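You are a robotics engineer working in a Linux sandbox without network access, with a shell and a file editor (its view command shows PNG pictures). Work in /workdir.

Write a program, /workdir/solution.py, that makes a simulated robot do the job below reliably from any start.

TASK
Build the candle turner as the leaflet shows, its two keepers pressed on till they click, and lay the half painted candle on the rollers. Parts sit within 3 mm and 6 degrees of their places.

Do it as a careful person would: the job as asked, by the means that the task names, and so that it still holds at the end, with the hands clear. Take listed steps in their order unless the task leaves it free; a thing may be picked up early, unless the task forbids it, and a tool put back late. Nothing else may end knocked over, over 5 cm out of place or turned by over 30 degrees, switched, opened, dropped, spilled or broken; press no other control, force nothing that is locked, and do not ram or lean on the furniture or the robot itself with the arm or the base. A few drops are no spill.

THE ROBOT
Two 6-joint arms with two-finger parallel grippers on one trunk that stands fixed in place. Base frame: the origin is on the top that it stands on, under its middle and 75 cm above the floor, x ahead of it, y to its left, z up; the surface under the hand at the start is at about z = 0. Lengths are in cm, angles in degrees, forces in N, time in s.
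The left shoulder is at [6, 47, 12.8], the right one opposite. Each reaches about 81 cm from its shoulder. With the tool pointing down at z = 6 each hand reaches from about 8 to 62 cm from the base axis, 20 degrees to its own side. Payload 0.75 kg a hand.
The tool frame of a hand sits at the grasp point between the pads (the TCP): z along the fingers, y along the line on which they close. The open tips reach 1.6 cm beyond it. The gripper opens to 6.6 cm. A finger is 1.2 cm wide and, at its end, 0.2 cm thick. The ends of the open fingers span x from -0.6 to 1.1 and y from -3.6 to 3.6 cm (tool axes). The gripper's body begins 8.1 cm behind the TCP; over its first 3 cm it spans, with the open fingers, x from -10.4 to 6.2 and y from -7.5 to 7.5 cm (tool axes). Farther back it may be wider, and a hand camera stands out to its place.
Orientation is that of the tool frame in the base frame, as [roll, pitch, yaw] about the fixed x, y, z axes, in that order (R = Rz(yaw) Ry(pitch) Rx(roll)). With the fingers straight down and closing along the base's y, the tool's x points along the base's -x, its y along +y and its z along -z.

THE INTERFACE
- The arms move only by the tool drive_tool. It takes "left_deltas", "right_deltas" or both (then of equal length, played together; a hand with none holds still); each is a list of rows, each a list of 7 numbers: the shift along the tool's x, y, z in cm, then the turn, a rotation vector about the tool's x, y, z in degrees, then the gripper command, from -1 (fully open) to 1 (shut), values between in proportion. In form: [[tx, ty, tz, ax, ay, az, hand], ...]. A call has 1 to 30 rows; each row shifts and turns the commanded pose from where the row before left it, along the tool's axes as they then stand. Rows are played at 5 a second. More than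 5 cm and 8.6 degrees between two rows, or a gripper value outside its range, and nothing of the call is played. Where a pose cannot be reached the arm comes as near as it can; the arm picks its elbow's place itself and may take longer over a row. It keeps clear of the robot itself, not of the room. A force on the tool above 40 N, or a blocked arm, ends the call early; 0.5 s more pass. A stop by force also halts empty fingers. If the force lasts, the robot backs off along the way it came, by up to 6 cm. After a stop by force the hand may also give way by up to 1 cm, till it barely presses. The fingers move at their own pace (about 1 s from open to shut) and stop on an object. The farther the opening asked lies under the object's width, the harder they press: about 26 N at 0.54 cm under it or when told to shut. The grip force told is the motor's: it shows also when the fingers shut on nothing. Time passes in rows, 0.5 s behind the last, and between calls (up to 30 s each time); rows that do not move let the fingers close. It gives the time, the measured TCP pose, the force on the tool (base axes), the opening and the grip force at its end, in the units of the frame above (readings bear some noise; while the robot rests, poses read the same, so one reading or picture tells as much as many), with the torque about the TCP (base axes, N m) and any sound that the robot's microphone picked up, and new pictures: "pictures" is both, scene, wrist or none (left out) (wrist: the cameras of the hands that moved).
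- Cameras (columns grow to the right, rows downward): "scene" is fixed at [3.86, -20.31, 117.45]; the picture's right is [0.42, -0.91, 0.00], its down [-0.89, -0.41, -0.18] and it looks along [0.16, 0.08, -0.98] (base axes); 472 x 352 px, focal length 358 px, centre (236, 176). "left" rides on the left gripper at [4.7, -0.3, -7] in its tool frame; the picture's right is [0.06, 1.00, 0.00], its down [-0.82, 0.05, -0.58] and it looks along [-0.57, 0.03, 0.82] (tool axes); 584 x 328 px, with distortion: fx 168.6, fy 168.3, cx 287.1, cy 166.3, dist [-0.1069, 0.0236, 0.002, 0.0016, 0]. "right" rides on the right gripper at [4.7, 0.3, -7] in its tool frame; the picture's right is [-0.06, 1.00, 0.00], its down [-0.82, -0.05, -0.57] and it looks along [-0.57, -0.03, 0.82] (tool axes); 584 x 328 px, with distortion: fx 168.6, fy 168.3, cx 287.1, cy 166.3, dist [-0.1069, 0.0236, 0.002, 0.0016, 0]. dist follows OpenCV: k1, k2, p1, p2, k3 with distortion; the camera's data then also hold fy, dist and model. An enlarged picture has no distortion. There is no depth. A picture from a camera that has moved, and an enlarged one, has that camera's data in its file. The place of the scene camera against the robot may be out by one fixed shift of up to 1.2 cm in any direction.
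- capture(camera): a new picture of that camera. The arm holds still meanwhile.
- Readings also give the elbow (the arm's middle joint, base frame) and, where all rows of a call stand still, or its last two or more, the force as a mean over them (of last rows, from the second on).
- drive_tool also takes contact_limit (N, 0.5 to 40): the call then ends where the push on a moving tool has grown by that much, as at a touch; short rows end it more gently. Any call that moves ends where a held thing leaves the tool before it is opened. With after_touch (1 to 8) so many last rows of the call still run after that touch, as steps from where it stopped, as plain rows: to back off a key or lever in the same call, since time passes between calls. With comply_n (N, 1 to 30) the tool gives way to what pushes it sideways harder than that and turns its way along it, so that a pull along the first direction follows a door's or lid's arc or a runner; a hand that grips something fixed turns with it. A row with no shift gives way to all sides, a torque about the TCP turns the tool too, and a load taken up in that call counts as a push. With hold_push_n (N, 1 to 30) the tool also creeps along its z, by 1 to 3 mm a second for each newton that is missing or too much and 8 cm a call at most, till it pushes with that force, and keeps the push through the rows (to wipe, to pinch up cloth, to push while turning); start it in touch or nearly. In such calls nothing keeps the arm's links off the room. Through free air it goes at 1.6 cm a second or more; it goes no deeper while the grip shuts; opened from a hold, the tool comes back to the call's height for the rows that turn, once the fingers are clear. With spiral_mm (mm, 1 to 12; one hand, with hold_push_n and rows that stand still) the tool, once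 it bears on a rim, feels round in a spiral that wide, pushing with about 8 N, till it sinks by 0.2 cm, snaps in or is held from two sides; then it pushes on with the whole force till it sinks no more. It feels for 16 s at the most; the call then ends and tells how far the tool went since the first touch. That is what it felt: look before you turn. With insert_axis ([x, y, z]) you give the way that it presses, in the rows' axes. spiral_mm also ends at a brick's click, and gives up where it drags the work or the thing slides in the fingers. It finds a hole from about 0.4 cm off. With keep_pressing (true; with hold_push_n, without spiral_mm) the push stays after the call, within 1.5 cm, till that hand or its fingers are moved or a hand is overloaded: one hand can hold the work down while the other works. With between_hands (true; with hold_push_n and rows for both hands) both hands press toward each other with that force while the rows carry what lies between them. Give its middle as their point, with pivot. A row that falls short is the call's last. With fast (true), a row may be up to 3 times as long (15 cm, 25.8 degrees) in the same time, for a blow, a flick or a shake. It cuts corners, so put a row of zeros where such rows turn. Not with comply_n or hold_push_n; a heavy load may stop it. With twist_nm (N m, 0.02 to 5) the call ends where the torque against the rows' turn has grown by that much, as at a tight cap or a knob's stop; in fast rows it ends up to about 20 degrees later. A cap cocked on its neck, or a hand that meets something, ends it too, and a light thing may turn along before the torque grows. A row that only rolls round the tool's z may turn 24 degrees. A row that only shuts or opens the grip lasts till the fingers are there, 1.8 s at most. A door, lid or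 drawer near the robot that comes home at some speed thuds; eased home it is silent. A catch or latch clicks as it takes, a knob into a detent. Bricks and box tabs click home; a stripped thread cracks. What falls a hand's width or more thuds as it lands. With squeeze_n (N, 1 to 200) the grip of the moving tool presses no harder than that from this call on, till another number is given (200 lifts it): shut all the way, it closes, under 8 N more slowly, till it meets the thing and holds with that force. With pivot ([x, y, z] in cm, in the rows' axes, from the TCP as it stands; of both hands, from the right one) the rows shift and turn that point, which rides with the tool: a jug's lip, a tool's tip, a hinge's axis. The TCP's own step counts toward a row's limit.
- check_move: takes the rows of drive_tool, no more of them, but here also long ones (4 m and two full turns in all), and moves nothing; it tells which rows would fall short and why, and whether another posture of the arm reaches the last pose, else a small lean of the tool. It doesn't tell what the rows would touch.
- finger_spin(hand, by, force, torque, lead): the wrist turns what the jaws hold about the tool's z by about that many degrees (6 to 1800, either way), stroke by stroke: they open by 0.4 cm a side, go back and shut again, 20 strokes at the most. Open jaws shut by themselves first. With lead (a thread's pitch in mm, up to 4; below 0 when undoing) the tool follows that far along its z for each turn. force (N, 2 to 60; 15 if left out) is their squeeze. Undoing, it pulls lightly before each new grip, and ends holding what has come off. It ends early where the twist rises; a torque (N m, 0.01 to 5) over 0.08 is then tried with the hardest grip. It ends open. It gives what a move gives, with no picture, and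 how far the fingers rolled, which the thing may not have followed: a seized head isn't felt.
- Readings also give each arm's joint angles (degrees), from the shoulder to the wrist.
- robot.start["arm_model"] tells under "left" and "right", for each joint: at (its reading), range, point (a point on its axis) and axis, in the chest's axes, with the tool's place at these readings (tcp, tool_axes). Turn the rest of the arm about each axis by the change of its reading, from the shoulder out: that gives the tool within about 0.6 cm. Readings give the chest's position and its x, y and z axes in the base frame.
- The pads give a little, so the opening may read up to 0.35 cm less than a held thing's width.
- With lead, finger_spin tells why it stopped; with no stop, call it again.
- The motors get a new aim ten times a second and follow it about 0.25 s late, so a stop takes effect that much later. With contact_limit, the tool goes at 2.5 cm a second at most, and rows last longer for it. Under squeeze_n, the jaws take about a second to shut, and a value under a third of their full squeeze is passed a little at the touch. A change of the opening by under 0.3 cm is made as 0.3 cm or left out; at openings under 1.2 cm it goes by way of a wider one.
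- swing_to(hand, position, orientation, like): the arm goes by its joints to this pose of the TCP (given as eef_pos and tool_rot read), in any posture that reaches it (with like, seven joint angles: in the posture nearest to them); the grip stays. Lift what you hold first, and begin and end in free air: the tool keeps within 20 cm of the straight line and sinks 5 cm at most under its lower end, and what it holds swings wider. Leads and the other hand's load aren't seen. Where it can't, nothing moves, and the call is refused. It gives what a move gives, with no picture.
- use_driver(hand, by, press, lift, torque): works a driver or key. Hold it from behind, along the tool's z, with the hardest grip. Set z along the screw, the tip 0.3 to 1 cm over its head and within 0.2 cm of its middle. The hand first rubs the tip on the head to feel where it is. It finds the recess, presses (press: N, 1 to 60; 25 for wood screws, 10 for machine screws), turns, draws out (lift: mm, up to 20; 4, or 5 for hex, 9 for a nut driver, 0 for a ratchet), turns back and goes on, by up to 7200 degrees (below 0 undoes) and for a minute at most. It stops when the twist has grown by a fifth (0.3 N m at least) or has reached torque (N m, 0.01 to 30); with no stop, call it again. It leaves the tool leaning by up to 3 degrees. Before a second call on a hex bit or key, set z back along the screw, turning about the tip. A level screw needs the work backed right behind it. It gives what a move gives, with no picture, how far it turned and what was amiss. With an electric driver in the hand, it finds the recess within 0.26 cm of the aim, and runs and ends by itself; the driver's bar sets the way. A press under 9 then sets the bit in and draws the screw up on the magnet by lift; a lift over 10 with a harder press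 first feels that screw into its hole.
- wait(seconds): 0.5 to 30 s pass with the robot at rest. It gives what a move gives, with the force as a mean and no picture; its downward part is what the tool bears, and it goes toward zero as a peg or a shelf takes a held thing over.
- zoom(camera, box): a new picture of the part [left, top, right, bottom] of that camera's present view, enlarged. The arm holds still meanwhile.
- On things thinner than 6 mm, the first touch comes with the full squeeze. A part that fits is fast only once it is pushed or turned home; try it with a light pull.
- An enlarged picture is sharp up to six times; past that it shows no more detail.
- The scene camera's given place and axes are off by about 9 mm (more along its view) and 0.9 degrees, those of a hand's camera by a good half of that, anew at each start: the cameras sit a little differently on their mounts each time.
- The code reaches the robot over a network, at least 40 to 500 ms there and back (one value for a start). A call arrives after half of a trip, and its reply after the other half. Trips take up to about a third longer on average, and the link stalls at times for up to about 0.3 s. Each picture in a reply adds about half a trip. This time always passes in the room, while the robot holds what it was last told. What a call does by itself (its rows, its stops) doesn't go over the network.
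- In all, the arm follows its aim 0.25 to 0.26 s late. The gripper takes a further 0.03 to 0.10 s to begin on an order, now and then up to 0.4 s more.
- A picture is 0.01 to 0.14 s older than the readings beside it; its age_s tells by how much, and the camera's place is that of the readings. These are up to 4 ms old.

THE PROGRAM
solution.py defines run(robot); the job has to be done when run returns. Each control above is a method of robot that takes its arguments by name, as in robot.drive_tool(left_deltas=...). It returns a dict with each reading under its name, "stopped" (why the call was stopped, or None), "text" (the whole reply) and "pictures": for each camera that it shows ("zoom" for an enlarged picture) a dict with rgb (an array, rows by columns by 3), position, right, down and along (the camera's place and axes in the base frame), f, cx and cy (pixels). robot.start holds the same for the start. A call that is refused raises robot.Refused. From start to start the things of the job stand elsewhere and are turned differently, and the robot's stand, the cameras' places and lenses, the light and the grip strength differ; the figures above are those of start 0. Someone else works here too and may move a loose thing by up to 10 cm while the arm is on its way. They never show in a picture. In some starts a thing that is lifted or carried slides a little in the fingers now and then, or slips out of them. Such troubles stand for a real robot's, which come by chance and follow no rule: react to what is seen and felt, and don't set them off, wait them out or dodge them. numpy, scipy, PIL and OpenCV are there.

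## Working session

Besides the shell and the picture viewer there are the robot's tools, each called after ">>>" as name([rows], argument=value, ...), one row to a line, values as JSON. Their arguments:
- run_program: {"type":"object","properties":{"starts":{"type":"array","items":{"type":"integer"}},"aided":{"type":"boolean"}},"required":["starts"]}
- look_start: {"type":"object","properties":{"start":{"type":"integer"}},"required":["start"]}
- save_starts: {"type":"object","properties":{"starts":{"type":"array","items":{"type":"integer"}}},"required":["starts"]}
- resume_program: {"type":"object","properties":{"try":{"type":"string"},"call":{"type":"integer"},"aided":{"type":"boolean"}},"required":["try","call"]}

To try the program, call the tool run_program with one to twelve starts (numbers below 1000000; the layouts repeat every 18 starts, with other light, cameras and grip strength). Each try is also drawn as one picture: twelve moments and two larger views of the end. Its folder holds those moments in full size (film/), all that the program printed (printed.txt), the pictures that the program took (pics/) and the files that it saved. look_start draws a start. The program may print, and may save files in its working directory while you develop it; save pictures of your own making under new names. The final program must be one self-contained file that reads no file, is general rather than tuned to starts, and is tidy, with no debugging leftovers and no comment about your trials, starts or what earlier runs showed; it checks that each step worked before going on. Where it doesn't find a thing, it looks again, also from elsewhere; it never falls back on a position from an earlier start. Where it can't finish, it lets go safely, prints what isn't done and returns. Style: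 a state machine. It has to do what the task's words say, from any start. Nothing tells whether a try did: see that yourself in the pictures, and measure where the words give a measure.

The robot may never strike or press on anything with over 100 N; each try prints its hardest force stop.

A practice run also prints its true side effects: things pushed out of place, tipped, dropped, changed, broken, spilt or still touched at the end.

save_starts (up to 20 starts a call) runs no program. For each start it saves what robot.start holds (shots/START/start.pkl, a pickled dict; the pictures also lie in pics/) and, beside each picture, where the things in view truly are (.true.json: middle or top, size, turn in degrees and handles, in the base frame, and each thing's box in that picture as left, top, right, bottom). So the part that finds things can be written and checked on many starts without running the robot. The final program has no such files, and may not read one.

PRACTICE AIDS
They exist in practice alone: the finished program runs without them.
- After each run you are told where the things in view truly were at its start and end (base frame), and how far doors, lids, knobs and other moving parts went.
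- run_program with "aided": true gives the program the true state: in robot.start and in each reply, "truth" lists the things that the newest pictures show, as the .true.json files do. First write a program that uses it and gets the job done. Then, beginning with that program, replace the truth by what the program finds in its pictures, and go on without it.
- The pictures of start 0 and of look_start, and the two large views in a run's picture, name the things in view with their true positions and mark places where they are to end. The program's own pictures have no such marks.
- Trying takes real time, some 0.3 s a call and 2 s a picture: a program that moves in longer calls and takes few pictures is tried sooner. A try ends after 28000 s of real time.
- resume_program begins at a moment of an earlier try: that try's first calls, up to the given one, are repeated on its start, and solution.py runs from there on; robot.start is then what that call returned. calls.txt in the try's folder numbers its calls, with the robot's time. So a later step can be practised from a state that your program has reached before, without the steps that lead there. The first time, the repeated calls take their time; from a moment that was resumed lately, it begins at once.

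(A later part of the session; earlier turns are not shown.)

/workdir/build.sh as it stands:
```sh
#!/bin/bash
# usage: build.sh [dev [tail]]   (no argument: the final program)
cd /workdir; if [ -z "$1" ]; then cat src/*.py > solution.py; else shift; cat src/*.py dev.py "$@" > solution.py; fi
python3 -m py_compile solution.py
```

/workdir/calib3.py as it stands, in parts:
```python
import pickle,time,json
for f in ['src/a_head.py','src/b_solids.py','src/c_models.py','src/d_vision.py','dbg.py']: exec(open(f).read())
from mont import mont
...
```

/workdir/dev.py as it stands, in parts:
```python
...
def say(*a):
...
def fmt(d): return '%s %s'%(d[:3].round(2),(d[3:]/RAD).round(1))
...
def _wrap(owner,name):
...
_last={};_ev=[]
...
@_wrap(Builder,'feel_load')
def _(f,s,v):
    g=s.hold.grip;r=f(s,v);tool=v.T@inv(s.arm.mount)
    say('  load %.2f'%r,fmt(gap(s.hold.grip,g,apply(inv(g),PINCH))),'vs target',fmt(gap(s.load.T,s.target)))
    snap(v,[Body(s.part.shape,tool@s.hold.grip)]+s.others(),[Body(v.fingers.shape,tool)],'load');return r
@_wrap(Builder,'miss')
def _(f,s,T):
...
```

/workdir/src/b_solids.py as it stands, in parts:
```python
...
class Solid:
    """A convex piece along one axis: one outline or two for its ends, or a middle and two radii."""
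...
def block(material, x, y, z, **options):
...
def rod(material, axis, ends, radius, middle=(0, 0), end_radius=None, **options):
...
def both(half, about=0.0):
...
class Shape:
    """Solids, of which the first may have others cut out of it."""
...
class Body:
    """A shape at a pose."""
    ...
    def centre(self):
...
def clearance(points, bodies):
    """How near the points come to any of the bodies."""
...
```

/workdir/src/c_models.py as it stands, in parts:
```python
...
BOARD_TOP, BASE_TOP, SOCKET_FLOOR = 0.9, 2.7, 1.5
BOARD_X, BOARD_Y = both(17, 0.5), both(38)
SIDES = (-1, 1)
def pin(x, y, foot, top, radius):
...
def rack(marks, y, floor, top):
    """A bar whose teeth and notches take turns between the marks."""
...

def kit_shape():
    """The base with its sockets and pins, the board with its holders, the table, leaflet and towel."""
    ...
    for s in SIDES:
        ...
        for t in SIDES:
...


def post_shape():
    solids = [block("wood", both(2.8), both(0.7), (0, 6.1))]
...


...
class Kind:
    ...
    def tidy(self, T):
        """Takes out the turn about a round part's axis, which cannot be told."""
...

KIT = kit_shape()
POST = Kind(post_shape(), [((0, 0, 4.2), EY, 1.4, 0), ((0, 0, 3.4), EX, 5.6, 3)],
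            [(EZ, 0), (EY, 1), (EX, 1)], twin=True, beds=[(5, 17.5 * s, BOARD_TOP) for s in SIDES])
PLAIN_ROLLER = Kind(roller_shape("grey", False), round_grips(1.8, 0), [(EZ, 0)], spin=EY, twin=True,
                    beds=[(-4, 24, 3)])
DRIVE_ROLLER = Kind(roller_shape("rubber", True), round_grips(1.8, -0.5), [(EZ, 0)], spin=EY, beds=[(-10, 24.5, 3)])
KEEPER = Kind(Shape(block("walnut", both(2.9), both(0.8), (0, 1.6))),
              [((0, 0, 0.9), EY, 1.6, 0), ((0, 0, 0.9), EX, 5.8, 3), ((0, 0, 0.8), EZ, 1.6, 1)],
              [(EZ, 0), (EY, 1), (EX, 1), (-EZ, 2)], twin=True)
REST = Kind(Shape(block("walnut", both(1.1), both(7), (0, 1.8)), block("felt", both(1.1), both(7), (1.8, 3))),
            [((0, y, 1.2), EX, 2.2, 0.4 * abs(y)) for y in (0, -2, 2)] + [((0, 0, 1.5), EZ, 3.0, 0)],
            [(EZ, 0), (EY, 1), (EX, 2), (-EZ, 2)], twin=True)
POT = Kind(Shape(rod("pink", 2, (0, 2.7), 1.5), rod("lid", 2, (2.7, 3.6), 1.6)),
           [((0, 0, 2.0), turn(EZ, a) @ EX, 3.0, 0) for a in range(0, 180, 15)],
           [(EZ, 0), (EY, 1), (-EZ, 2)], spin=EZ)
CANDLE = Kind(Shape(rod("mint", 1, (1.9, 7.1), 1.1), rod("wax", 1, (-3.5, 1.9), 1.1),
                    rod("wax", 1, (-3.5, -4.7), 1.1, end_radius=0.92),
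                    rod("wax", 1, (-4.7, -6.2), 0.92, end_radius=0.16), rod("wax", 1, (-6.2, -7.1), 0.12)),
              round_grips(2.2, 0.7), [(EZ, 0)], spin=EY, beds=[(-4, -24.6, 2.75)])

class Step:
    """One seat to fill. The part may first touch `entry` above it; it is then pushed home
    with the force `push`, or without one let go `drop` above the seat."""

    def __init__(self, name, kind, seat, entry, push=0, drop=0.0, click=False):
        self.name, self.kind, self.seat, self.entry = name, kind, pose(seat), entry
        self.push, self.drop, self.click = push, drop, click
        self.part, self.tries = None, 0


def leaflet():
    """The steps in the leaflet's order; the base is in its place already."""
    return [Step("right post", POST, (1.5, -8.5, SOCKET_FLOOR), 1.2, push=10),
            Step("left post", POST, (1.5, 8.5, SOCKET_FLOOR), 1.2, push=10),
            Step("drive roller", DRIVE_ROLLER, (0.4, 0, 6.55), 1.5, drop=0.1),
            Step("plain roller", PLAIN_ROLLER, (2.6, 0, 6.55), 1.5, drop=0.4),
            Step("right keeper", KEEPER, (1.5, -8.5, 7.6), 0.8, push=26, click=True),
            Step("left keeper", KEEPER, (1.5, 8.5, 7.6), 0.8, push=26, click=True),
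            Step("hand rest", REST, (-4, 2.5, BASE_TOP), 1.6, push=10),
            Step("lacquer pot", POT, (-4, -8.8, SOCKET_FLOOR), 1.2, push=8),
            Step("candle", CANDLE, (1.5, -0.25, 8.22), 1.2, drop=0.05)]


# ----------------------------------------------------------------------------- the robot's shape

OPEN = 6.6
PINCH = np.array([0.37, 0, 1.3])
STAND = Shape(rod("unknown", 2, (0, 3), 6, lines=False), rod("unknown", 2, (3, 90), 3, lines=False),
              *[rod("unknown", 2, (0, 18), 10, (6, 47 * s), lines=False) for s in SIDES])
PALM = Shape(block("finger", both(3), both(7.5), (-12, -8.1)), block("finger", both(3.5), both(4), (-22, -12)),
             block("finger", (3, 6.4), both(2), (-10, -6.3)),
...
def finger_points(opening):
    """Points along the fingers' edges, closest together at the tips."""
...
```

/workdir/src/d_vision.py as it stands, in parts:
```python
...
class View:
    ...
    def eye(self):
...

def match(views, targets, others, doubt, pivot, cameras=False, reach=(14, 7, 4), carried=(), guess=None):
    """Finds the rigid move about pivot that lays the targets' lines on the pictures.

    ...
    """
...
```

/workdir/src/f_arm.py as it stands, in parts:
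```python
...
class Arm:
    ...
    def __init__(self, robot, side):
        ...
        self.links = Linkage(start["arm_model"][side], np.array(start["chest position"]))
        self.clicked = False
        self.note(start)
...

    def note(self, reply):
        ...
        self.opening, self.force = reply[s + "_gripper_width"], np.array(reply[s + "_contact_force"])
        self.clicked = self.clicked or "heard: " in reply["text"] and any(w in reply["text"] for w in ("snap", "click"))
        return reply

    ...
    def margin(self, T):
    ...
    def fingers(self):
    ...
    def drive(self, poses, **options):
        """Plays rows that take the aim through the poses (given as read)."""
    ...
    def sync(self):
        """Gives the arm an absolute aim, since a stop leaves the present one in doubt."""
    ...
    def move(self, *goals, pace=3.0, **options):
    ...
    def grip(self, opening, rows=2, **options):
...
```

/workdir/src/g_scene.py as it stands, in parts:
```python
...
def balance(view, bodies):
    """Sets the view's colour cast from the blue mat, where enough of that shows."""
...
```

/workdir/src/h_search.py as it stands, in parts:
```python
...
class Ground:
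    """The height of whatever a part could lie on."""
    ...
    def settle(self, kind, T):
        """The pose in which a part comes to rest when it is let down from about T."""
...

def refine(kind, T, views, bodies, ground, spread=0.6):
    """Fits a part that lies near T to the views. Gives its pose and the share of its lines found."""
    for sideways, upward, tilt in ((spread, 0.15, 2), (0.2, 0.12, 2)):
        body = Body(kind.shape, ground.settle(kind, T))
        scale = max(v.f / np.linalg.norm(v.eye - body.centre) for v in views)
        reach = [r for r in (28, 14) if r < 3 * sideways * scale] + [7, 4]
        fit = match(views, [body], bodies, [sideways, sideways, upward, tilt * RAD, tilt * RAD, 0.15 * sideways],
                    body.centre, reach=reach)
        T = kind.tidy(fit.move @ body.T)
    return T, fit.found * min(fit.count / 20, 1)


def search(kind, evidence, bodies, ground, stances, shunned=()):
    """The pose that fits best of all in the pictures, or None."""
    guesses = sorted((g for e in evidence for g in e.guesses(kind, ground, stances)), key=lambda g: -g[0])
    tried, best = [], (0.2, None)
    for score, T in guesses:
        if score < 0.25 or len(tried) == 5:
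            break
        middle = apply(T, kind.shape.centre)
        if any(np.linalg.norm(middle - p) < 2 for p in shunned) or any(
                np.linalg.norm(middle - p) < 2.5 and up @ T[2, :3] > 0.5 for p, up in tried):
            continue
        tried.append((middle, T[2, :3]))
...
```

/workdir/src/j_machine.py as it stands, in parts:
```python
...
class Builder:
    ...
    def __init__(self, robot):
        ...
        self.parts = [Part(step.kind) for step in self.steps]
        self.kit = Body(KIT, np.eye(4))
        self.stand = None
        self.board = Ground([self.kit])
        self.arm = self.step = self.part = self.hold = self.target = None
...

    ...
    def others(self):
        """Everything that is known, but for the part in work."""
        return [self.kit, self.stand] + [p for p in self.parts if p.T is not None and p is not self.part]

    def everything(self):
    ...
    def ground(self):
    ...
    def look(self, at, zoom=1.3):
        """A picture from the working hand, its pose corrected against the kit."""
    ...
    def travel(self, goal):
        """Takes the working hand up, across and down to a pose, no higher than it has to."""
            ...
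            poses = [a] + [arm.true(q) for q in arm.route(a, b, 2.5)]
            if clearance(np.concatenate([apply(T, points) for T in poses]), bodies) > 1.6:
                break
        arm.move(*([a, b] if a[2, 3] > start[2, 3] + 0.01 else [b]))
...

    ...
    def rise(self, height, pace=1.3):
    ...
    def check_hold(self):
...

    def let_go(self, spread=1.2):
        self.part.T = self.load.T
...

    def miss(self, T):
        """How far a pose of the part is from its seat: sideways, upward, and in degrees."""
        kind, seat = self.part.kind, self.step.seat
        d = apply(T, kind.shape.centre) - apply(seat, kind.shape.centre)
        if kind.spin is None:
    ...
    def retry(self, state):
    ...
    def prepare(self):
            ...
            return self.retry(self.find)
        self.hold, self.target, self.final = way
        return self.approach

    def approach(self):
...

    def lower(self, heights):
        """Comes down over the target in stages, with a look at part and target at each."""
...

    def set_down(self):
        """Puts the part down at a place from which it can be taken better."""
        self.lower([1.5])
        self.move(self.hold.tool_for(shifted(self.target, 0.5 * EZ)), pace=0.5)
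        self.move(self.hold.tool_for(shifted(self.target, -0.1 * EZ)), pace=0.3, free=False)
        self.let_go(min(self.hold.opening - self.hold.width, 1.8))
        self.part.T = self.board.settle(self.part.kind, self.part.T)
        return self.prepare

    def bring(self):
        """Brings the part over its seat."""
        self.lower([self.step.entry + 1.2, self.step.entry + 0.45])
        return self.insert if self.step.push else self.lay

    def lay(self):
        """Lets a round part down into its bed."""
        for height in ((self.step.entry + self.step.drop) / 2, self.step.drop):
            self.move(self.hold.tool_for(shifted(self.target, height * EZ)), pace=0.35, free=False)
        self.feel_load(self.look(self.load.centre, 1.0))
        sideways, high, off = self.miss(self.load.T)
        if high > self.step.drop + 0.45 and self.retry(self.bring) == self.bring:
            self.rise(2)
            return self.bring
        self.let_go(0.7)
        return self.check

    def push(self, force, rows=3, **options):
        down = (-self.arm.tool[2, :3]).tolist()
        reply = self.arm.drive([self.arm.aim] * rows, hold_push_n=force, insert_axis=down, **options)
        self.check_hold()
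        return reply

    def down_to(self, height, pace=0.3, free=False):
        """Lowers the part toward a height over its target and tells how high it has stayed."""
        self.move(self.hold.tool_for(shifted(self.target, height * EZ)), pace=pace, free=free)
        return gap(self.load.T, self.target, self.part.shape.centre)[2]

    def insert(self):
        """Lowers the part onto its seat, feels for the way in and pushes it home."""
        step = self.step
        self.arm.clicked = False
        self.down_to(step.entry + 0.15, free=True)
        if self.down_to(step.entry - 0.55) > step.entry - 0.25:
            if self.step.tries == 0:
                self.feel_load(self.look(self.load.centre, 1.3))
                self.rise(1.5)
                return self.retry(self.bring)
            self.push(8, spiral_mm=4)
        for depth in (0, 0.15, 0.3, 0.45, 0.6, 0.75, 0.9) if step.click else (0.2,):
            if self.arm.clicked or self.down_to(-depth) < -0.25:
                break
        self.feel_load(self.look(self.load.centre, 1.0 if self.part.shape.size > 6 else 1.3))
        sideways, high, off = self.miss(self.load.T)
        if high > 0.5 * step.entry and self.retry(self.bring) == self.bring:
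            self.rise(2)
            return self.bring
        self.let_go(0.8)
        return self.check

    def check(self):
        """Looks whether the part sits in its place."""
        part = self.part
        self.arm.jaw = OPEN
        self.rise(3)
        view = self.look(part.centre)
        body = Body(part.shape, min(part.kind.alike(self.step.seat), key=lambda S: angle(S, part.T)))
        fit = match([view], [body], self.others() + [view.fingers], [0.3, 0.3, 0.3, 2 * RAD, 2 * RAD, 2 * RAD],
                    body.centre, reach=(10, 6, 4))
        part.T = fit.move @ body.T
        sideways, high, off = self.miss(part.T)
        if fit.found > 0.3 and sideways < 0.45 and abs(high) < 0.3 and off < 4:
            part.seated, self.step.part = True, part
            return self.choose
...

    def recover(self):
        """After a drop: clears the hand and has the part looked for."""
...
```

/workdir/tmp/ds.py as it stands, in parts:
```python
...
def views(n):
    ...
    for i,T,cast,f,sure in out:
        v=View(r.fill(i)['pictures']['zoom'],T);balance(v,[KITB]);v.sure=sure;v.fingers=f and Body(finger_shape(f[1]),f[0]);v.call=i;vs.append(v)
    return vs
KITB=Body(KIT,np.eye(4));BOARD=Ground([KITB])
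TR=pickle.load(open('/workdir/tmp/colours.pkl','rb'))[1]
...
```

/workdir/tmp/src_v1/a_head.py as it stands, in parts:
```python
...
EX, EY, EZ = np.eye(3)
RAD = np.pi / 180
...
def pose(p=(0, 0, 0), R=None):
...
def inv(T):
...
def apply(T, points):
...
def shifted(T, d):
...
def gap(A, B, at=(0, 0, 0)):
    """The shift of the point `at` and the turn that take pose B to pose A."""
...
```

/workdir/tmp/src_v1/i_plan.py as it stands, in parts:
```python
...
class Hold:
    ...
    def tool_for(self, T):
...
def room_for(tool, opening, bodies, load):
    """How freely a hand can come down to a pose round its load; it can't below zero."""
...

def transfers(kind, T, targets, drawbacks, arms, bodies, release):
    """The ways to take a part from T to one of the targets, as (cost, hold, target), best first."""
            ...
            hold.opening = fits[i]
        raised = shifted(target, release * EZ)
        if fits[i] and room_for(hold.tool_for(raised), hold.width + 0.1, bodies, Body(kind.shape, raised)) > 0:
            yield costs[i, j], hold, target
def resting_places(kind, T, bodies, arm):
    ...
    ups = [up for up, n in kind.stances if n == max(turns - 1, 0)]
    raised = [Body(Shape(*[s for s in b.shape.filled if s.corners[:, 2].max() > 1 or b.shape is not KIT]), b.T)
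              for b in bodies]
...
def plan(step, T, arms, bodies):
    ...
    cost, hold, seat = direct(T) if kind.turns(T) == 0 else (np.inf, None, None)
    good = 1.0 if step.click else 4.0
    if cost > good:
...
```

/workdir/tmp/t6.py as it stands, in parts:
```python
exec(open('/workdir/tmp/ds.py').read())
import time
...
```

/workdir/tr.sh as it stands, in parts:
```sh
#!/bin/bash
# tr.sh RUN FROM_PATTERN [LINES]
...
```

```bash
cd /workdir && python3 - <<'EOF'
p='src/c_models.py';s=open(p).read()
a=s.index("def kit_shape():");b=s.index("def post_shape():")
s=s[:a]+'''def base_shape():
    """The turner's base with its well, its slots and its pins."""
    solids = [block("wood", both(6), both(11.2), (BOARD_TOP, BASE_TOP)),
              rod("wood", 2, (SOCKET_FLOOR, BASE_TOP), 1.55, (-4, -8.8), cut=True)]
    for s in SIDES:
        solids += [block("wood", both(2.83, 1.5), both(0.73, 8.5 * s), (SOCKET_FLOOR, BASE_TOP), cut=True),
                   *pin(-4, 2.5 + 5.5 * s, BASE_TOP, 4.3, 0.4)]
    return Shape(*solids)


def board_shape():
    """The board with its holders, and the table with the leaflet and the towel."""
    solids = [block("mat", both(16.93, 0.5), both(37.93), (BOARD_TOP - 0.01, BOARD_TOP)),
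              block("table", BOARD_X, BOARD_Y, (0, BOARD_TOP - 0.01), lines=False),
              block("table", (-45, 38), (-41, 90), (-1, 0), lines=False),
              Solid("unknown", 1, both(21.5), [(0, 19.2), (26.5, 38.4), (26.5, 40), (0, 40)], lines=False),
              block("unknown", (-9, 17), (44, 80), (0, 0.3), lines=False)]
    for s in SIDES:
        solids += [*rack((-11.8, -11, -9, -5, -3, -2.2), 24 + 5 * s, 2.1, 2.9),
                   *rack((-6, -5.15, -2.85, -2), -22.75 + 3.25 * s, 1.65, 2.6)]
        for t in SIDES:
            solids += [block("wood", (4.1 * s, 6.9 * s), (11.3 * t, 12.1 * t), (BOARD_TOP, 1.4)),
                       block("wood", (6.1 * s, 6.9 * s), (9.3 * t, 11.3 * t), (BOARD_TOP, 1.4)),
                       block("wood", (3, 7), (17.5 * s + 0.8 * t, 17.5 * s + 1.4 * t), (BOARD_TOP, 1.7))]
    return Shape(*solids)


'''+s[b:]
s=s.replace("KIT = kit_shape()","BOARD, BASE = board_shape(), base_shape()")
s=s.replace("[((0, 0, 4.2), EY, 1.4, 0), ((0, 0, 3.4), EX, 5.6, 3)]","[((0, 0, 3.2), EY, 1.4, 0), ((0, 0, 3.2), EX, 5.6, 3)]")
a=s.index("class Step:");b=s.index("# ----------------------------------------------------------------------------- the robot's shape")
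s=s[:a]+'''class Step:
    """One seat to fill, given in the base's frame.

    The part may first touch `entry` above its seat, and is let go `drop` above it. Before
    that it is looked at `aside` from there, where it doesn't hide the seat. From the try
    `feel` on, a part that stands on the rim may feel round for the way in. A part that
    clicks goes `on` the part of an earlier step.
    """

    def __init__(self, name, kind, seat, entry, aside=(0, 0), drop=0.0, feel=np.inf, on=None):
        self.name, self.kind, self.seat, self.entry = name, kind, pose(seat), entry
        self.aside, self.drop, self.feel, self.on = np.r_[aside, 0], drop, feel, on
        self.part, self.tries, self.clicked = None, 0, False


def leaflet():
    """The steps in the leaflet's order; the base is in its place already."""
    posts = [Step(side + " post", POST, (1.5, y, SOCKET_FLOOR), 1.2, (-1.3, 0), feel=4)
             for side, y in (("right", -8.5), ("left", 8.5))]
    return [*posts,
            Step("drive roller", DRIVE_ROLLER, (0.4, 0, 6.55), 1.5, drop=0.1),
            Step("plain roller", PLAIN_ROLLER, (2.6, 0, 6.55), 1.5, drop=0.4),
            Step("right keeper", KEEPER, (1.5, -8.5, 7.6), 0.7, (0, -3), feel=0, on=posts[0]),
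            Step("left keeper", KEEPER, (1.5, 8.5, 7.6), 0.7, (0, 3), feel=0, on=posts[1]),
            Step("hand rest", REST, (-4, 2.5, BASE_TOP), 1.55, feel=1),
            Step("lacquer pot", POT, (-4, -8.8, SOCKET_FLOOR), 1.2, feel=1),
            Step("candle", CANDLE, (1.5, -0.25, 8.22), 0.5, drop=0.05)]


'''+s[b:]
open(p,'w').write(s)

p='src/d_vision.py';s=open(p).read()
s=s.replace('''def match(views''','''def prefer(fits, margin):
    """The best of the fits, where each has to beat those before it by a margin."""
    best = fits[0]
    for fit in fits[1:]:
        if fit.found > best.found + margin:
            best = fit
    return best


def match(views''')
open(p,'w').write(s)

p='src/g_scene.py';s=open(p).read()
s=s.replace("[kit]","kit")
open(p,'w').write(s)

p='src/h_search.py';s=open(p).read()
a=s.index("def refine(");b=s.index("def search(")
s=s[:a]+'''def refine(kind, T, views, bodies, ground, spread=0.6):
    """Fits a part that lies near T to the views. Gives its pose and the share of its lines found.

    The part is taken to rest on the ground, unless it fits clearly better otherwise.
    """
    def fit_from(T, sideways, upward, tilt):
        body = Body(kind.shape, T)
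        scale = max(v.f / np.linalg.norm(v.eye - body.centre) for v in views)
        reach = [r for r in (28, 14) if r < 3 * sideways * scale] + [7, 4]
        fit = match(views, [body], bodies, [sideways, sideways, upward, tilt * RAD, tilt * RAD, 0.15 * sideways],
                    body.centre, reach=reach)
        fit.T = kind.tidy(fit.move @ T)
        return fit

    rough = fit_from(ground.settle(kind, T), spread, 0.1, 2)
    fits = [fit_from(ground.settle(kind, rough.T), 0.2, 0.02, 0.5)]
    if fits[0].found < 0.8:
        fits += [fit_from(start, spread, 0.3, 5) for start in (rough.T, T)]
    fit = prefer(fits, 0.08)
    return fit.T, fit.found * min(fit.count / 20, 1)


'''+s[b:]
open(p,'w').write(s)

p='src/i_plan.py';s=open(p).read()
s=s.replace("b.shape is not KIT","b.shape is not BOARD").replace("good = 1.0 if step.click else 4.0","good = 1.0 if step.on else 4.0")
s=s.replace('''def transfers(kind, T, targets''','''def room_to_open(hold, kind, T, bodies):
    """By how much the fingers can let go of a part at T; 0 if they have no room at all."""
    tool, load = hold.tool_for(T), Body(kind.shape, T)
    spreads = [s for s in (1.6, 1.2, 0.8, 0.1) if hold.width + s <= OPEN]
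    return next((s for s in spreads if room_for(tool, hold.width + s, bodies, load) > 0), 0)


def transfers(kind, T, targets''')
s=s.replace('''        raised = shifted(target, release * EZ)
        if fits[i] and room_for(hold.tool_for(raised), hold.width + 0.1, bodies, Body(kind.shape, raised)) > 0:''','''        if fits[i] and room_to_open(hold, kind, shifted(target, release * EZ), bodies):''')
open(p,'w').write(s)

p='src/f_arm.py';s=open(p).read()
s=s.replace('''        self.clicked = self.clicked or "heard: " in reply["text"] and any(w in reply["text"] for w in ("snap", "click"))
''','''        self.clicks += any(word in reply["text"].partition("heard:")[2] for word in ("snap", "click"))
''').replace("self.clicked = False","self.clicks = 0")
open(p,'w').write(s)

p='src/j_machine.py';s=open(p).read()
s=s.replace('''        self.kit = Body(KIT, np.eye(4))
        self.stand = None
        self.board = Ground([self.kit])''','''        self.base = Body(BASE, np.eye(4))
        self.kit = [Body(BOARD, np.eye(4)), self.base]
        self.stand = None
        self.board = Ground(self.kit)''')
s=s.replace("[self.kit, self.stand]","[*self.kit, self.stand]").replace("[self.kit]","self.kit")
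s=s.replace('''            if clearance(np.concatenate([apply(T, points) for T in poses]), bodies) > 1.6:
                break''','''            swept = np.concatenate([apply(T, points) for T in poses])
            if clearance(swept, bodies) > 1.6 and (swept[:, 2].min() > 5.2 or np.ptp(swept[:, :2], axis=0).max() < 0):
                break'''.replace("(swept[:, 2].min() > 5.2 or np.ptp(swept[:, :2], axis=0).max() < 0)","swept[:, 2].min() > 5.2"))
a=s.index("    def let_go(");b=s.index("    def miss(")
s=s[:a]+'''    def down_to(self, height, pace=0.3, free=False):
        """Lowers the part toward a height over its target and tells where it has got to from there."""
        self.move(self.hold.tool_for(shifted(self.target, height * EZ)), pace=pace, free=free)
        return gap(self.load.T, self.target)[:3]

    def push(self, force, rows=8, **options):
        arm = self.arm
        arm.drive([arm.aim] * rows, hold_push_n=force, insert_axis=(-arm.tool[2, :3]).tolist(), **options)
        self.check_hold()
        arm.sync()

    def let_go(self):
        """Opens the fingers as far as there is room, and draws them off the part."""
        arm, hold = self.arm, self.hold
        self.part.T, self.holding = self.load.T, False
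        arm.grip(hold.width + max(room_to_open(hold, self.part.kind, self.part.T, self.others()), 0.6))
        if arm.opening < arm.jaw - 0.25:
            arm.grip(hold.width + 0.1)
        self.rise(self.part.T[2, :3] @ self.part.shape.centre + self.part.centre[2] + 1 - apply(arm.tool, PINCH)[2], 0.7)

    def look_at_load(self):
        return self.look(self.load.centre, 1.0 if self.part.shape.size > 6 else 1.4)

    def feel_load(self, view, margin):
        """Finds from a picture whether the part has slid or turned in the fingers.

        A change is believed where it fits better by the margin.
        """
        tool = view.T @ inv(self.arm.mount)
        pinch, axes = apply(tool, PINCH), np.kron(np.eye(2), tool[:3, :3])
        bodies = self.others() + [Body(view.fingers.shape, tool)]

        def fit_with(slide, twist, reach, guess=np.zeros(6)):
            doubt = axes @ np.diag([slide, 0.03, slide, 0.15 * twist * RAD, twist * RAD, 0.15 * twist * RAD]) ** 2 @ axes.T
            return match([view], [Body(self.part.shape, tool @ self.hold.grip)], bodies, doubt, pinch,
                         reach=reach, guess=axes @ guess)

        fit = prefer([fit_with(0.005, 0.05, [4]), fit_with(0.1, 2, [10, 6, 4])], margin)
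        if fit.found < 0.85:
            starts = [np.array([x, 0, z, 0, a * RAD, 0]) for x, z, a in
                      [(0, 0, a) for a in (0, -7, 7, -15, 15, -25, 25)] + [(-0.7, 0, 0), (0.7, 0, 0), (0, 0.6, 0)]]
            wide = max((fit_with(0.6, 12, [14, 7, 4], start) for start in starts), key=lambda f: f.found)
            fit = prefer([fit, wide], 0.08)
        if fit.found > 0.35:
            self.hold.grip = inv(tool) @ fit.move @ tool @ self.hold.grip
        return fit.found

    def find_seat(self, view):
        """Finds from a picture where the base, which has some play, and with it the seat truly is."""
        hand = [view.fingers] + [self.load] * self.holding
        others = [b for b in self.others() if b is not self.base] + hand
        fit = match([view], [Body(BASE, np.eye(4))], others, [0.08, 0.08, 0.01, 1e-4, 1e-4, 0.3 * RAD],
                    np.zeros(3), reach=(6, 4))
        if fit.found > 0.5:
            self.base.T = fit.move
        self.target = self.base.T @ self.seat

    def find_pins(self, view):
        """Moves the target with the post under it, which may lean in its slot."""
        post = self.step.on.part
        upright = Body(post.shape, self.base.T @ self.step.on.seat)
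        others = [b for b in self.others() if b is not post] + [view.fingers] + [self.load] * self.holding
        fit = match([view], [upright], others, [0.04, 0.03, 0.01, 1.5 * RAD, 0.3 * RAD, 0.4 * RAD],
                    upright.T[:3, 3], reach=(8, 5, 4))
        if fit.found > 0.5:
            post.T = fit.move @ upright.T
            self.target = fit.move @ self.target

'''+s[b:]
s=s.replace('''        kind, seat = self.part.kind, self.step.seat
''','''        kind, seat = self.part.kind, self.base.T @ self.step.seat
''')
s=s.replace('''        self.hold, self.target, self.final = way
''','''        self.hold, self.target, self.final = way
        self.seat = self.target
''')
a=s.index("    def lower(self, heights):");b=s.index("    def recover(self):")
s=s[:a]+'''    def set_down(self):
        """Puts the part down at a place from which it can be taken better."""
        self.travel(self.hold.tool_for(shifted(self.target, 2.5 * EZ)))
        self.feel_load(self.look_at_load(), 0.04)
        self.down_to(0.6, 0.6, free=True)
        self.down_to(-0.1)
        self.let_go()
        self.part.T = self.board.settle(self.part.kind, self.part.T)
        return self.prepare

    def bring(self):
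        """Brings the part over its seat and lines it up by sight."""
        step = self.step
        self.travel(self.hold.tool_for(shifted(self.target, step.aside + (step.entry + 2) * EZ)))
        view = self.look_at_load()
        self.feel_load(view, -0.05 if step.tries % 2 else 0.04)
        self.find_seat(view)
        if step.on:
            self.find_pins(view)
        self.down_to(step.entry + 1.0, 0.7, free=True)
        view = self.look_at_load()
        self.feel_load(view, 0.1)
        if not step.on:
            self.find_seat(view)
        for height in (0.55, 0.45, 0.35, 0.3, 0.25):
            if np.linalg.norm(self.down_to(step.entry + height, free=True)[:2]) < 0.06 + 0.1 * (step.drop > 0):
                break
        return self.insert

    def sink(self):
        """Lowers the part into its seat by stages. False as soon as it stays behind."""
        step = self.step
        floor = step.drop or -0.15
        now = min(gap(self.load.T, self.target)[2], step.entry)
        for height in np.unique(np.maximum(now - np.array([0.45, 0.85, 2]), floor))[::-1]:
            if self.down_to(height)[2] > max(height, 0) + 0.3:
                return False
        return True

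    def snap(self):
        """Pushes harder and harder till the click, as long as the part doesn't slide in the fingers."""
        for force in (8, 12, 16):
            if self.arm.clicks or gap(self.load.T, self.target)[2] < -0.2:
                break
            self.push(force)
        self.step.clicked = self.arm.clicks > 0

    def insert(self):
        """Lowers the part into its seat, feeling for the way in where that is needed."""
        step = self.step
        self.arm.clicks = 0
        home = self.sink()
        if not home and step.tries >= step.feel:
            self.push(8, 3, spiral_mm=4)
            home = self.arm.clicks > 0 or self.sink()
        if home and step.on:
            self.snap()
            self.target = shifted(self.base.T @ self.seat, gap(self.load.T, self.target)[2] * EZ)
            self.down_to(0)
        else:
            self.feel_load(self.look_at_load(), 0.08)
            sideways, high, off = self.miss(self.load.T)
            if (not home or high > step.drop + 0.4 or off > 3.5) and self.retry(self.bring) == self.bring:
                self.rise(step.entry + 0.8 - high, 0.6)
                return self.bring
        self.let_go()
        return self.check

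    def check(self):
        """Looks whether the part sits in its place."""
        part, step = self.part, self.step
        self.arm.jaw = OPEN
        self.rise(3)
        view = self.look(part.centre, 1.0 if part.shape.size > 6 else 1.4)
        self.find_seat(view)
        body = Body(part.shape, self.target)
        fit = match([view], [body], self.others() + [view.fingers], [0.3, 0.3, 0.15, 2 * RAD, 2 * RAD, 2 * RAD],
                    body.centre, reach=(10, 6, 4))
        part.T = fit.move @ body.T
        sideways, high, off = self.miss(part.T)
        if fit.found > 0.4 and sideways < 0.45 and abs(high) < 0.3 and off < 4:
            if step.on and not step.clicked:
                return self.retry(self.press)
            part.T, part.seated, step.part = self.target, True, part
            return self.choose
        return self.retry(self.prepare)

    def press(self):
        """Presses a keeper home with the tips of the shut fingers."""
        arm, step = self.arm, self.step
        top = self.hold.tool_for(self.target)
        top = shifted(top, apply(self.target, (0, 0, self.part.shape.high[2])) - apply(top, TIP))
        arm.grip(0.2, rows=3)
        self.move(shifted(top, 1.0 * EZ))
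        self.move(shifted(top, 0.3 * EZ), 0.3)
        self.move(shifted(top, -0.1 * EZ), 0.3, free=False)
        arm.clicks = 0
        for force in (16, 24, 32):
            if not arm.clicks:
                self.push(force)
        step.clicked = arm.clicks > 0 or step.tries >= 3
        self.rise(1.5)
        return self.check

'''+s[b:]
open(p,'w').write(s)
p='src/c_models.py';s=open(p).read()
s=s.replace("PINCH = np.array([0.37, 0, 1.3])","PINCH, TIP = np.array([0.37, 0, 1.3]), np.array([0.37, 0, 1.6])")
open(p,'w').write(s)
p='dev.py';s=open(p).read()
s=s.replace("def _(f,s,v):\n    g=s.hold.grip;r=f(s,v);","def _(f,s,v,*a):\n    g=s.hold.grip;r=f(s,v,*a);")
s=s.replace("@_wrap(Builder,'miss')","""@_wrap(Builder,'find_seat')
def _(f,s,v):
    f(s,v);say('  base %.2f'%_last['fit'].found,fmt(gap(s.base.T,np.eye(4))))
@_wrap(Builder,'find_pins')
def _(f,s,v):
    T=s.target;f(s,v);say('  pins %.2f %d'%(_last['fit'].found,_last['fit'].count),fmt(gap(s.target,T)));snap(v,[s.step.on.part],s.others()+[v.fingers,s.load],'pins')
@_wrap(Builder,'push')
def _(f,s,*a,**k):
    f(s,*a,**k);say('  pushed',a,fmt(gap(s.load.T,s.target)),s.arm.force.round(0))
@_wrap(Builder,'miss')""")
open(p,'w').write(s)
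p='tmp/ds.py';s=open(p).read()
s=s.replace("KITB=Body(KIT,np.eye(4));BOARD=Ground([KITB])","KITB=[Body(BOARD,np.eye(4)),Body(BASE,np.eye(4))];GROUND=Ground(KITB)").replace("balance(v,[KITB])","balance(v,KITB)")
open(p,'w').write(s)
p='tmp/t6.py';s=open(p).read()
s=s.replace("[KITB,","[*KITB,").replace("BOARD","GROUND")
open(p,'w').write(s)
EOF
grep -n "let_go(self" -A10 src/j_machine.py; ./build.sh dev; python3 replay.py runs/015_start4; tail -15 tmp/replay/trace.txt | cut -c1-200
```

```text
152:    def let_go(self):
153-        """Opens the fingers as far as there is room, and draws them off the part."""
154-        arm, hold = self.arm, self.hold
155-        self.part.T, self.holding = self.load.T, False
156-        arm.grip(hold.width + max(room_to_open(hold, self.part.kind, self.part.T, self.others()), 0.6))
157-        if arm.opening < arm.jaw - 0.25:
158-            arm.grip(hold.width + 0.1)
159-        self.rise(self.part.T[2, :3] @ self.part.shape.centre + self.part.centre[2] + 1 - apply(arm.tool, PINCH)[2], 0.7)
160-
161-    def look_at_load(self):
162-        return self.look(self.load.centre, 1.0 if self.part.shape.size > 6 else 1.4)
retries []
ended call 28: swing_to
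 16   24   cal 0.94 124 [-0.22 -0.06 -0.  ] [ 0.2  0.1 -0.3] 
 17   24   cal 0.89 368 [-0.58  1.91 -0.19] [ 0.6 -2.1 -2.3] 
 18   27   move r [-3.1  2.  14. ] [-0.06  0.05  0.05] [ 0.1 -0.1 -0.1] w6.59 [-6. -7. -0.]
 19   27   cal 0.95 465 [ 0.12 -0.08  0.04] [-0.   0.3  0. ] 
 20   30   move r [-2.1 -6.  13. ] [-0.09  0.01 -0.04] [ 0.1 -0.1  0.1] w6.59 [2. 2. 2.]
 21   30   cal 0.92 373 [-0.03  0.03  0.02] [0. 0. 0.] 
 22   32   move r [  5.5 -17.5  13.5] [0.11 0.01 1.08] [-0.3 -0.2 -0.2] w6.59 [-5. -2. -0.]
 23   32   cal 0.86 259 [ 0.   -0.01 -0.03] [-0.1  0.  -0. ] 
 23   32   refine 0.91 [ 0.01  0.01 -0.  ] [ 0.4 -0.1  0.8] [  5.01 -17.49   0.9 ] r[ 0. -0.  0.]
 24   34   move r [  5.3 -17.5   9. ] [-0.01 -0.01  1.05] [-0.2 -0.4 -0.2] w3.20 [ 1. -1.  3.]
 25   34   cal 0.86 234 [0.06 0.   0.02] [ 0.1 -0.1 -0. ] 
 25   34   refine 0.86 [ 0.03 -0.01 -0.  ] [-0.1  0.3 -0.2] [  5.02 -17.51   0.9 ] r[-0. -0. -0.]
 26   36   move r [  5.3 -17.5   6.4] [-0.05 -0.03  1.  ] [0.1 0.1 0. ] w3.20 [0. 0. 4.]
 26   36 == grasp right post 
 27   38   move r [  5.3 -17.6   6.3] [-0.03 -0.02 -4.08] [ 0.  -0.1  0.1] w1.28 [2. 0. 5.]
```

```bash
cd /workdir && python3 - <<'EOF'
p='src/j_machine.py';s=open(p).read()
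s=s.replace('''        self.rise(self.part.T[2, :3] @ self.part.shape.centre + self.part.centre[2] + 1 - apply(arm.tool, PINCH)[2], 0.7)
''','''        self.rise_clear()

    def rise_clear(self):
        """Lifts the empty hand till its fingers have room to open wide, and opens them."""
        points = apply(self.arm.tool, np.concatenate([finger_points(o) for o in (0, 2.2, 4.4, OPEN)]))
        heights = (h for h in np.arange(1, 9, 0.5) if clearance(points + h * EZ, self.everything()) > 0.6)
        self.rise(next(heights, 9), 0.7)
        self.arm.jaw = OPEN
        self.rise(2.5)
''')
s=s.replace('''        self.arm.jaw = OPEN
        self.rise(3)
        view''','''        view''')
s=s.replace('''        self.rise(1.5)
        return self.check''','''        self.rise_clear()
        return self.check''')
open(p,'w').write(s)
EOF
./build.sh dev
```

```text
(no output)
```

>>> run_program(starts=[1,2,3,4])

```text
start 1: the program ran to its end; ended at 754 s after 404 calls; force stops 0; side effects: none; picture: runs/016_start1/film.png
truly, at the start (base frame, cm): end post middle [43.0, 6.0, 4.4], turned -90.0 degrees; end post middle [43.0, -29.0, 4.4], turned -90.0 degrees; plain roller middle [34.0, 12.5, 3.0], turned -180.0 degrees; drive roller middle [28.0, 12.1, 3.0], turned 2.0 degrees; hand rest middle [23.7, -17.4, 2.4], turned 14.0 degrees; half painted candle middle [34.0, -36.1, 2.8], turned 0.0 degrees; lacquer pot middle [17.6, -26.5, 1.5], turned -89.0 degrees; axle keeper middle [45.5, 16.5, 1.7], turned 151.0 degrees; axle keeper middle [48.8, -40.7, 1.7], turned 102.0 degrees; turner base middle [38.0, -11.5, 2.6], turned -90.0 degrees; turner kit board middle [38.5, -11.5, 1.5], turned -90.0 degrees; turner leaflet middle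 [67.0, -11.5, 13.3], turned -90.0 degrees
truly, at the end (base frame, cm): end post middle [39.6, -2.9, 5.0], turned 90.0 degrees; end post middle [39.5, -20.0, 5.0], turned -90.0 degrees; plain roller middle [40.6, -11.4, 6.6], turned 180.0 degrees; drive roller middle [38.4, -12.4, 6.6], turned 0.0 degrees; hand rest middle [34.0, -9.0, 4.2], turned 90.0 degrees; half painted candle middle [39.5, -11.8, 8.2], turned 179.0 degrees; lacquer pot middle [33.9, -20.3, 3.3], turned 26.0 degrees; axle keeper middle [39.6, -2.9, 8.5], turned -90.0 degrees; axle keeper middle [39.5, -20.0, 8.5], turned 90.0 degrees; tea towel middle [42.1, 50.0, 0.3], its own corners [[53.6, 66.7, 0.1], [53.1, 66.5, 0.3], [53.2, 65.9, 0.4], [53.2, 65.4, 0.6]], 26% lying open
retries ['plain roller:bring', 'plain roller:bring', 'plain roller:bring', 'plain roller:bring', 'plain roller:bring', 'plain roller:bring', 'plain roller:bring', 'left keeper:press', 'hand rest:find', 'candle:find']

start 2: the program ran to its end; ended at 499 s after 357 calls; force stops 0; side effects: none; picture: runs/016_start2/film.png
truly, at the start (base frame, cm): end post middle [43.0, 6.0, 4.4], turned -90.0 degrees; end post middle [43.0, -29.0, 4.4], turned -90.0 degrees; plain roller middle [34.0, 12.5, 3.0], turned -180.0 degrees; drive roller middle [28.0, 12.1, 3.0], turned 2.0 degrees; hand rest middle [11.3, -2.5, 1.5], turned 123.0 degrees; half painted candle middle [34.0, -36.1, 2.8], turned 0.0 degrees; lacquer pot middle [26.0, -2.9, 2.7], turned -64.0 degrees; axle keeper middle [45.9, 19.6, 1.7], turned 121.0 degrees; axle keeper middle [41.4, -41.4, 1.7], turned 93.0 degrees; turner base middle [38.0, -11.5, 2.6], turned -90.0 degrees; turner kit board middle [38.5, -11.5, 1.5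], turned -90.0 degrees; turner leaflet middle [67.0, -11.5, 13.3], turned -90.0 degrees
truly, at the end (base frame, cm): end post middle [39.5, -3.0, 5.0], turned 90.0 degrees; end post middle [39.5, -20.0, 5.0], turned -90.0 degrees; plain roller middle [40.6, -11.4, 6.6], turned 180.0 degrees; drive roller middle [38.4, -12.4, 6.6], turned 0.0 degrees; hand rest middle [33.9, -9.1, 4.2], turned 90.0 degrees; half painted candle middle [39.5, -11.9, 8.2], turned 0.0 degrees; lacquer pot middle [34.0, -20.3, 3.3], turned -113.0 degrees; axle keeper middle [39.5, -3.0, 8.5], turned 90.0 degrees; axle keeper middle [39.5, -20.0, 8.5], turned 90.0 degrees; tea towel middle [42.1, 50.0, 0.3], its own corners [[53.6, 66.7, 0.1], [53.1, 66.5, 0.3], [53.2, 65.9, 0.4], [53.2, 65.4, 0.6]], 26% lying open
retries ['drive roller:bring', 'drive roller:bring', 'plain roller:bring', 'plain roller:bring', 'plain roller:bring', 'plain roller:bring', 'left keeper:prepare', 'left keeper:press', 'hand rest:bring']

start 3: the program ran to its end; ended at 543 s after 327 calls; force stops 0; side effects: none; picture: runs/016_start3/film.png
truly, at the start (base frame, cm): end post middle [43.0, 6.0, 4.4], turned -90.0 degrees; end post middle [43.0, -29.0, 4.4], turned -90.0 degrees; plain roller middle [34.0, 12.5, 3.0], turned -180.0 degrees; drive roller middle [27.9, 12.1, 3.0], turned 0.0 degrees; hand rest middle [19.6, -12.2, 2.2], turned 49.0 degrees; half painted candle middle [34.0, -36.1, 2.8], turned 0.0 degrees; lacquer pot middle [15.8, -29.0, 1.8], turned 124.0 degrees; axle keeper middle [39.5, 14.9, 1.7], turned 95.0 degrees; axle keeper middle [48.3, -40.9, 1.7], turned 49.0 degrees; turner base middle [38.0, -11.5, 2.6], turned -90.0 degrees; turner kit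 board middle [38.5, -11.5, 1.5], turned -90.0 degrees; turner leaflet middle [67.0, -11.5, 13.3], turned -90.0 degrees
truly, at the end (base frame, cm): end post middle [39.6, -2.9, 5.0], turned 90.0 degrees; end post middle [39.6, -19.9, 5.0], turned -90.0 degrees; plain roller middle [40.7, -11.2, 6.6], turned 0.0 degrees; drive roller middle [38.5, -12.3, 6.6], turned 180.0 degrees; hand rest middle [34.0, -8.8, 4.2], turned 90.0 degrees; half painted candle middle [39.6, -11.7, 8.2], turned 0.0 degrees; lacquer pot middle [34.1, -20.1, 3.3], turned 75.0 degrees; axle keeper middle [39.6, -2.9, 8.5], turned -90.0 degrees; axle keeper middle [39.6, -19.9, 8.5], turned 90.0 degrees; tea towel middle [42.1, 50.0, 0.3], its own corners [[53.6, 66.7, 0.1], [53.1, 66.5, 0.3], [53.2, 65.9, 0.4], [53.2, 65.4, 0.6]], 26% lying open
retries ['plain roller:bring', 'plain roller:bring', 'plain roller:bring', 'left keeper:bring', 'left keeper:press']

start 4: the program ran to its end; ended at 403 s after 272 calls; force stops 0; side effects: none; picture: runs/016_start4/film.png
truly, at the start (base frame, cm): end post middle [43.0, 1.0, 4.4], turned -90.0 degrees; end post middle [43.0, -34.0, 4.4], turned -90.0 degrees; plain roller middle [34.0, 7.5, 3.0], turned -180.0 degrees; drive roller middle [28.0, 7.1, 3.0], turned 2.0 degrees; hand rest middle [24.0, -19.7, 2.4], turned -135.0 degrees; half painted candle middle [34.0, -41.1, 2.8], turned 0.0 degrees; lacquer pot middle [23.3, -4.3, 2.7], turned -70.0 degrees; axle keeper middle [41.2, 10.7, 1.7], turned 139.0 degrees; axle keeper middle [52.5, -40.6, 1.7], turned 160.0 degrees; turner base middle [38.0, -16.5, 2.6], turned -90.0 degrees; turner kit board middle [38.5, -16.5, 1.5], turned -90.0 degrees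; turner leaflet middle [67.0, -16.5, 13.3], turned -90.0 degrees
truly, at the end (base frame, cm): end post middle [39.6, -7.9, 5.0], turned -90.0 degrees; end post middle [39.5, -25.0, 5.0], turned -90.0 degrees; plain roller middle [40.7, -16.3, 6.6], turned 0.0 degrees; drive roller middle [38.5, -17.2, 6.6], turned 0.0 degrees; hand rest middle [34.0, -13.9, 4.2], turned -90.0 degrees; half painted candle middle [39.6, -16.9, 8.2], turned 1.0 degrees; lacquer pot middle [34.0, -25.2, 3.3], turned -115.0 degrees; axle keeper middle [39.6, -7.9, 8.5], turned -90.0 degrees; axle keeper middle [39.5, -25.0, 8.5], turned 89.0 degrees; tea towel middle [42.2, 45.0, 0.3], its own corners [[53.6, 61.7, 0.1], [53.1, 61.5, 0.3], [53.2, 60.9, 0.4], [53.2, 60.4, 0.6]], 26% lying open; turner base middle [38.0, -16.4, 2.6], turned -90.0 degrees
retries ['left post:bring', 'left keeper:press']
```

```bash
cd /workdir; cp -r src tmp/src_v2; ./tr.sh 016_start1 "== bring plain roller" 36; echo; ./tr.sh 016_start4 "== insert left keeper" 24;  grep -h "heard" runs/016_*/trace.txt | cut -c1-100
```

```text
120 230 == bring plain roller 
121 234 move r [2.6 -3.3 12.2] [0.01 -0.12 -0.1] [-0. 0.2 0.4] w1.68 [12. 9. -1.]
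122 236 move r [2.7 -3.3 11.] [0.06 -0.15 -0.07] [-0.1 -0.1 -0.3] w1.68 [1. 1. 3.]
123 236 load 0.59 [-0.04 0.01 -0.01] [-0. -0.7 -0.] vs target [0.1 -0.14 3.48] [0.4 -0.1 -0.2]
123 236 base 0.97 [-0.03 -0.04 -0.] [0. -0. 0.]
124 238 move r [2.6 -3.3 10.] [-0.03 -0.04 -0.02] [0.2 -0.1 0.2] w1.68 [2. 0. 3.]
125 238 load 0.60 [0. 0. 0.] [-0. 0. -0.] vs target [-0.03 -0.08 2.46] [-0. -0. 0.2]
125 238 base 0.97 [-0.03 -0.04 -0.] [0. -0. 0.]
126 241 move r [2.5 -3.2 9.6] [-0.14 0.07 0.02] [0. 0.4 0.1] w1.68 [1. 1. 3.]
126 241 == insert plain roller 
127 243 move r [2.6 -3.1 8.7] [0. 0.1 0.04] [0. -0. -0.] w1.68 [1. 0. 4.]
128 245 move r [2.6 -3.1 8.3] [0.01 0.1 0.07] [0.1 -0. 0.1] w1.68 [1. 2. 3.]
129 246 move r [2.6 -3.1 7.9] [0.05 0.11 -0.05] [0.1 -0. 0.1] w1.68 [1. 1. 4.]
130 246 load 0.52 [0.1 -0. -0.52] [-0. -10.8 0.2] vs target [0.08 -0.31 1.35] [10.7 0.2 -0.2]
130 246 miss 0.32 1.35 10.7 fit 0.21
131 249 move r [2.6 -3.3 8.7] [-0.05 -0.16 -0.18] [-0.1 0. 0.1] w1.68 [0. 1. -8.]
131 249 == bring plain roller tries 1
132 251 move r [2.5 -2.9 13.1] [-0.12 -0.08 -0.04] [-0. 0.1 -0.] w1.68 [-10. -8. -4.]
133 253 move r [2.5 -2.8 10.5] [-0.09 -0.02 -0.1] [0.1 0.1 -0.2] w1.68 [3. 2. 3.]
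134 253 load 0.73 [-0.13 0.02 0.24] [0.7 7.9 -0.7] vs target [-0.11 0.2 2.78] [-8. -0.7 0.4]
134 253 base 0.92 [-0.03 -0.04 -0.] [0. -0. -0.]
135 256 move r [2.5 -3.3 9.7] [-0.07 -0.11 -0.09] [-0.2 -0.1 -0.] w1.68 [11. 8. -2.]
136 256 load 0.67 [0.14 -0.01 0.38] [-0.4 3.6 0.1] vs target [-0.06 -0.13 1.79] [-4. 0.4 0.]
136 256 base 0.94 [-0.03 -0.04 0.] [0. -0. 0.]
137 260 move r [2.6 -3.3 9.6] [-0.04 -0.04 -0.13] [-0.2 -0. 0.3] w1.68 [10. 8. -2.]
137 260 == insert plain roller tries 1
138 262 move r [2.6 -3.3 8.9] [0.05 -0.02 0.14] [0.4 -0.2 0.] w1.68 [1. 2. 4.]
139 264 move r [2.6 -3.3 8.5] [-0.02 0.03 0.14] [0.4 -0.3 0.1] w1.68 [2. 0. 3.]
140 265 move r [2.5 -3.4 8.] [-0.07 -0.07 -0.06] [0. 0.1 0.2] w1.68 [-8. -6. -0.]
141 265 load 0.53 [0.19 0. -0.59] [0. -10.4 -0.2] vs target [-0.03 -0.59 1.37] [10.3 0. 0.3]
141 265 miss 0.59 1.37 10.3 fit 0.24
142 268 move r [2.5 -3.5 8.8] [-0.09 -0.08 -0.19] [-0. -0. -0.1] w1.68 [1. 1. -7.]
142 268 == bring plain roller tries 2
143 270 move r [2.6 -2.9 13.2] [-0.02 -0.18 -0.09] [0. 0. 0.1] w1.68 [-8. -8. -4.]
144 272 move r [2.5 -2.9 10.5] [-0.11 -0.14 -0.11] [0.1 0.1 0.2] w1.68 [1. 1. 3.]
145 272 load 0.75 [-0.23 0.01 0.31] [0.5 7.1 -0.3] vs target [-0.13 0.2 2.8] [-7.1 -0.2 0.5]
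145 272 base 0.92 [-0.03 -0.04 -0.] [0. -0. -0.]

184 286 == insert left keeper 
185 288 move r [1.7 8.5 9.9] [-0.04 -0. -0.13] [-0.3 -0.1 0.1] w1.54 [3. 1. 6.]
186 288 move r [1.7 8.6 9.9] [0. 0.09 0.25] [0.2 -0.1 -0.2] w1.54 [3. 4. 11.]
188 291 pushed (8,) [0.08 0.13 0.12] [0.4 -0.1 -0.4] [-2. -3. -1.]
190 294 pushed (12,) [0.17 0.48 0.11] [1.6 -1.1 -0.1] [-2. -2. 1.]
192 297 pushed (16,) [0.23 0.75 0.09] [3.1 -2.1 -0.] [-3. -4. 1.]
193 300 move r [1.9 8.5 10.] [0.16 0.05 0.06] [0.3 -0.1 -0.2] w1.54 [-1. -1. 2.]
194 301 grip w3.23 0.0
195 303 move r [1.9 8.4 11.9] [0.06 -0.08 -0.06] [-0.1 -0. -0.1] w3.23 [2. 2. -5.]
196 304 move r [1.8 8.3 14.4] [-0.01 -0.04 0.] [0.2 -0.2 -0.3] w6.59 [2. 2. -5.]
196 304 == check left keeper 
197 304 base 0.94 [-0.02 -0. 0.] [-0. 0. -0.2]
197 304 miss 0.08 0.12 0.8 fit 0.87
197 304 == press left keeper tries 1
198 306 grip w0.29 0.1
199 308 move r [1.6 8.5 11.8] [-0.02 0.01 -0.05] [0.1 0.1 -0.] w0.29 [2. 1. 3.]
200 309 move r [1.6 8.5 11.1] [-0.09 -0.03 -0.05] [-0. 0.2 0.1] w0.29 [-0. -2. 5.]
201 310 move r [1.6 8.7 11.1] [-0.04 0.23 0.32] [0.2 -0.4 0.3] w0.29 [5. 7. 10.]
202 312 ! heard: snap
203 313 pushed (16,) [-0.12 0.47 1.17] [1.2 -1.3 0.5] [-2. -4. -2.]
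204 314 move r [1.6 8.9 12.] [0.05 0. 0.03] [-0.1 0.1 -0.2] w0.29 [3. 1. -5.]
205 316 move r [1.7 8.9 14.6] [0.06 -0.03 0.08] [0.1 -0.2 -0.2] w6.59 [1. -0. -5.]
205 316 == check left keeper tries 1
206 316 base 0.89 [-0.01 -0. 0.] [-0. 0. -0.3]
206 316 miss 0.22 0.05 1.5 fit 0.88
228  407    ! heard: snap
281  520    ! heard: snap
214  289    ! heard: snap
276  391    ! heard: snap
188  287    ! heard: snap
259  442    ! heard: snap
140  209    ! heard: snap
202  312    ! heard: snap
```

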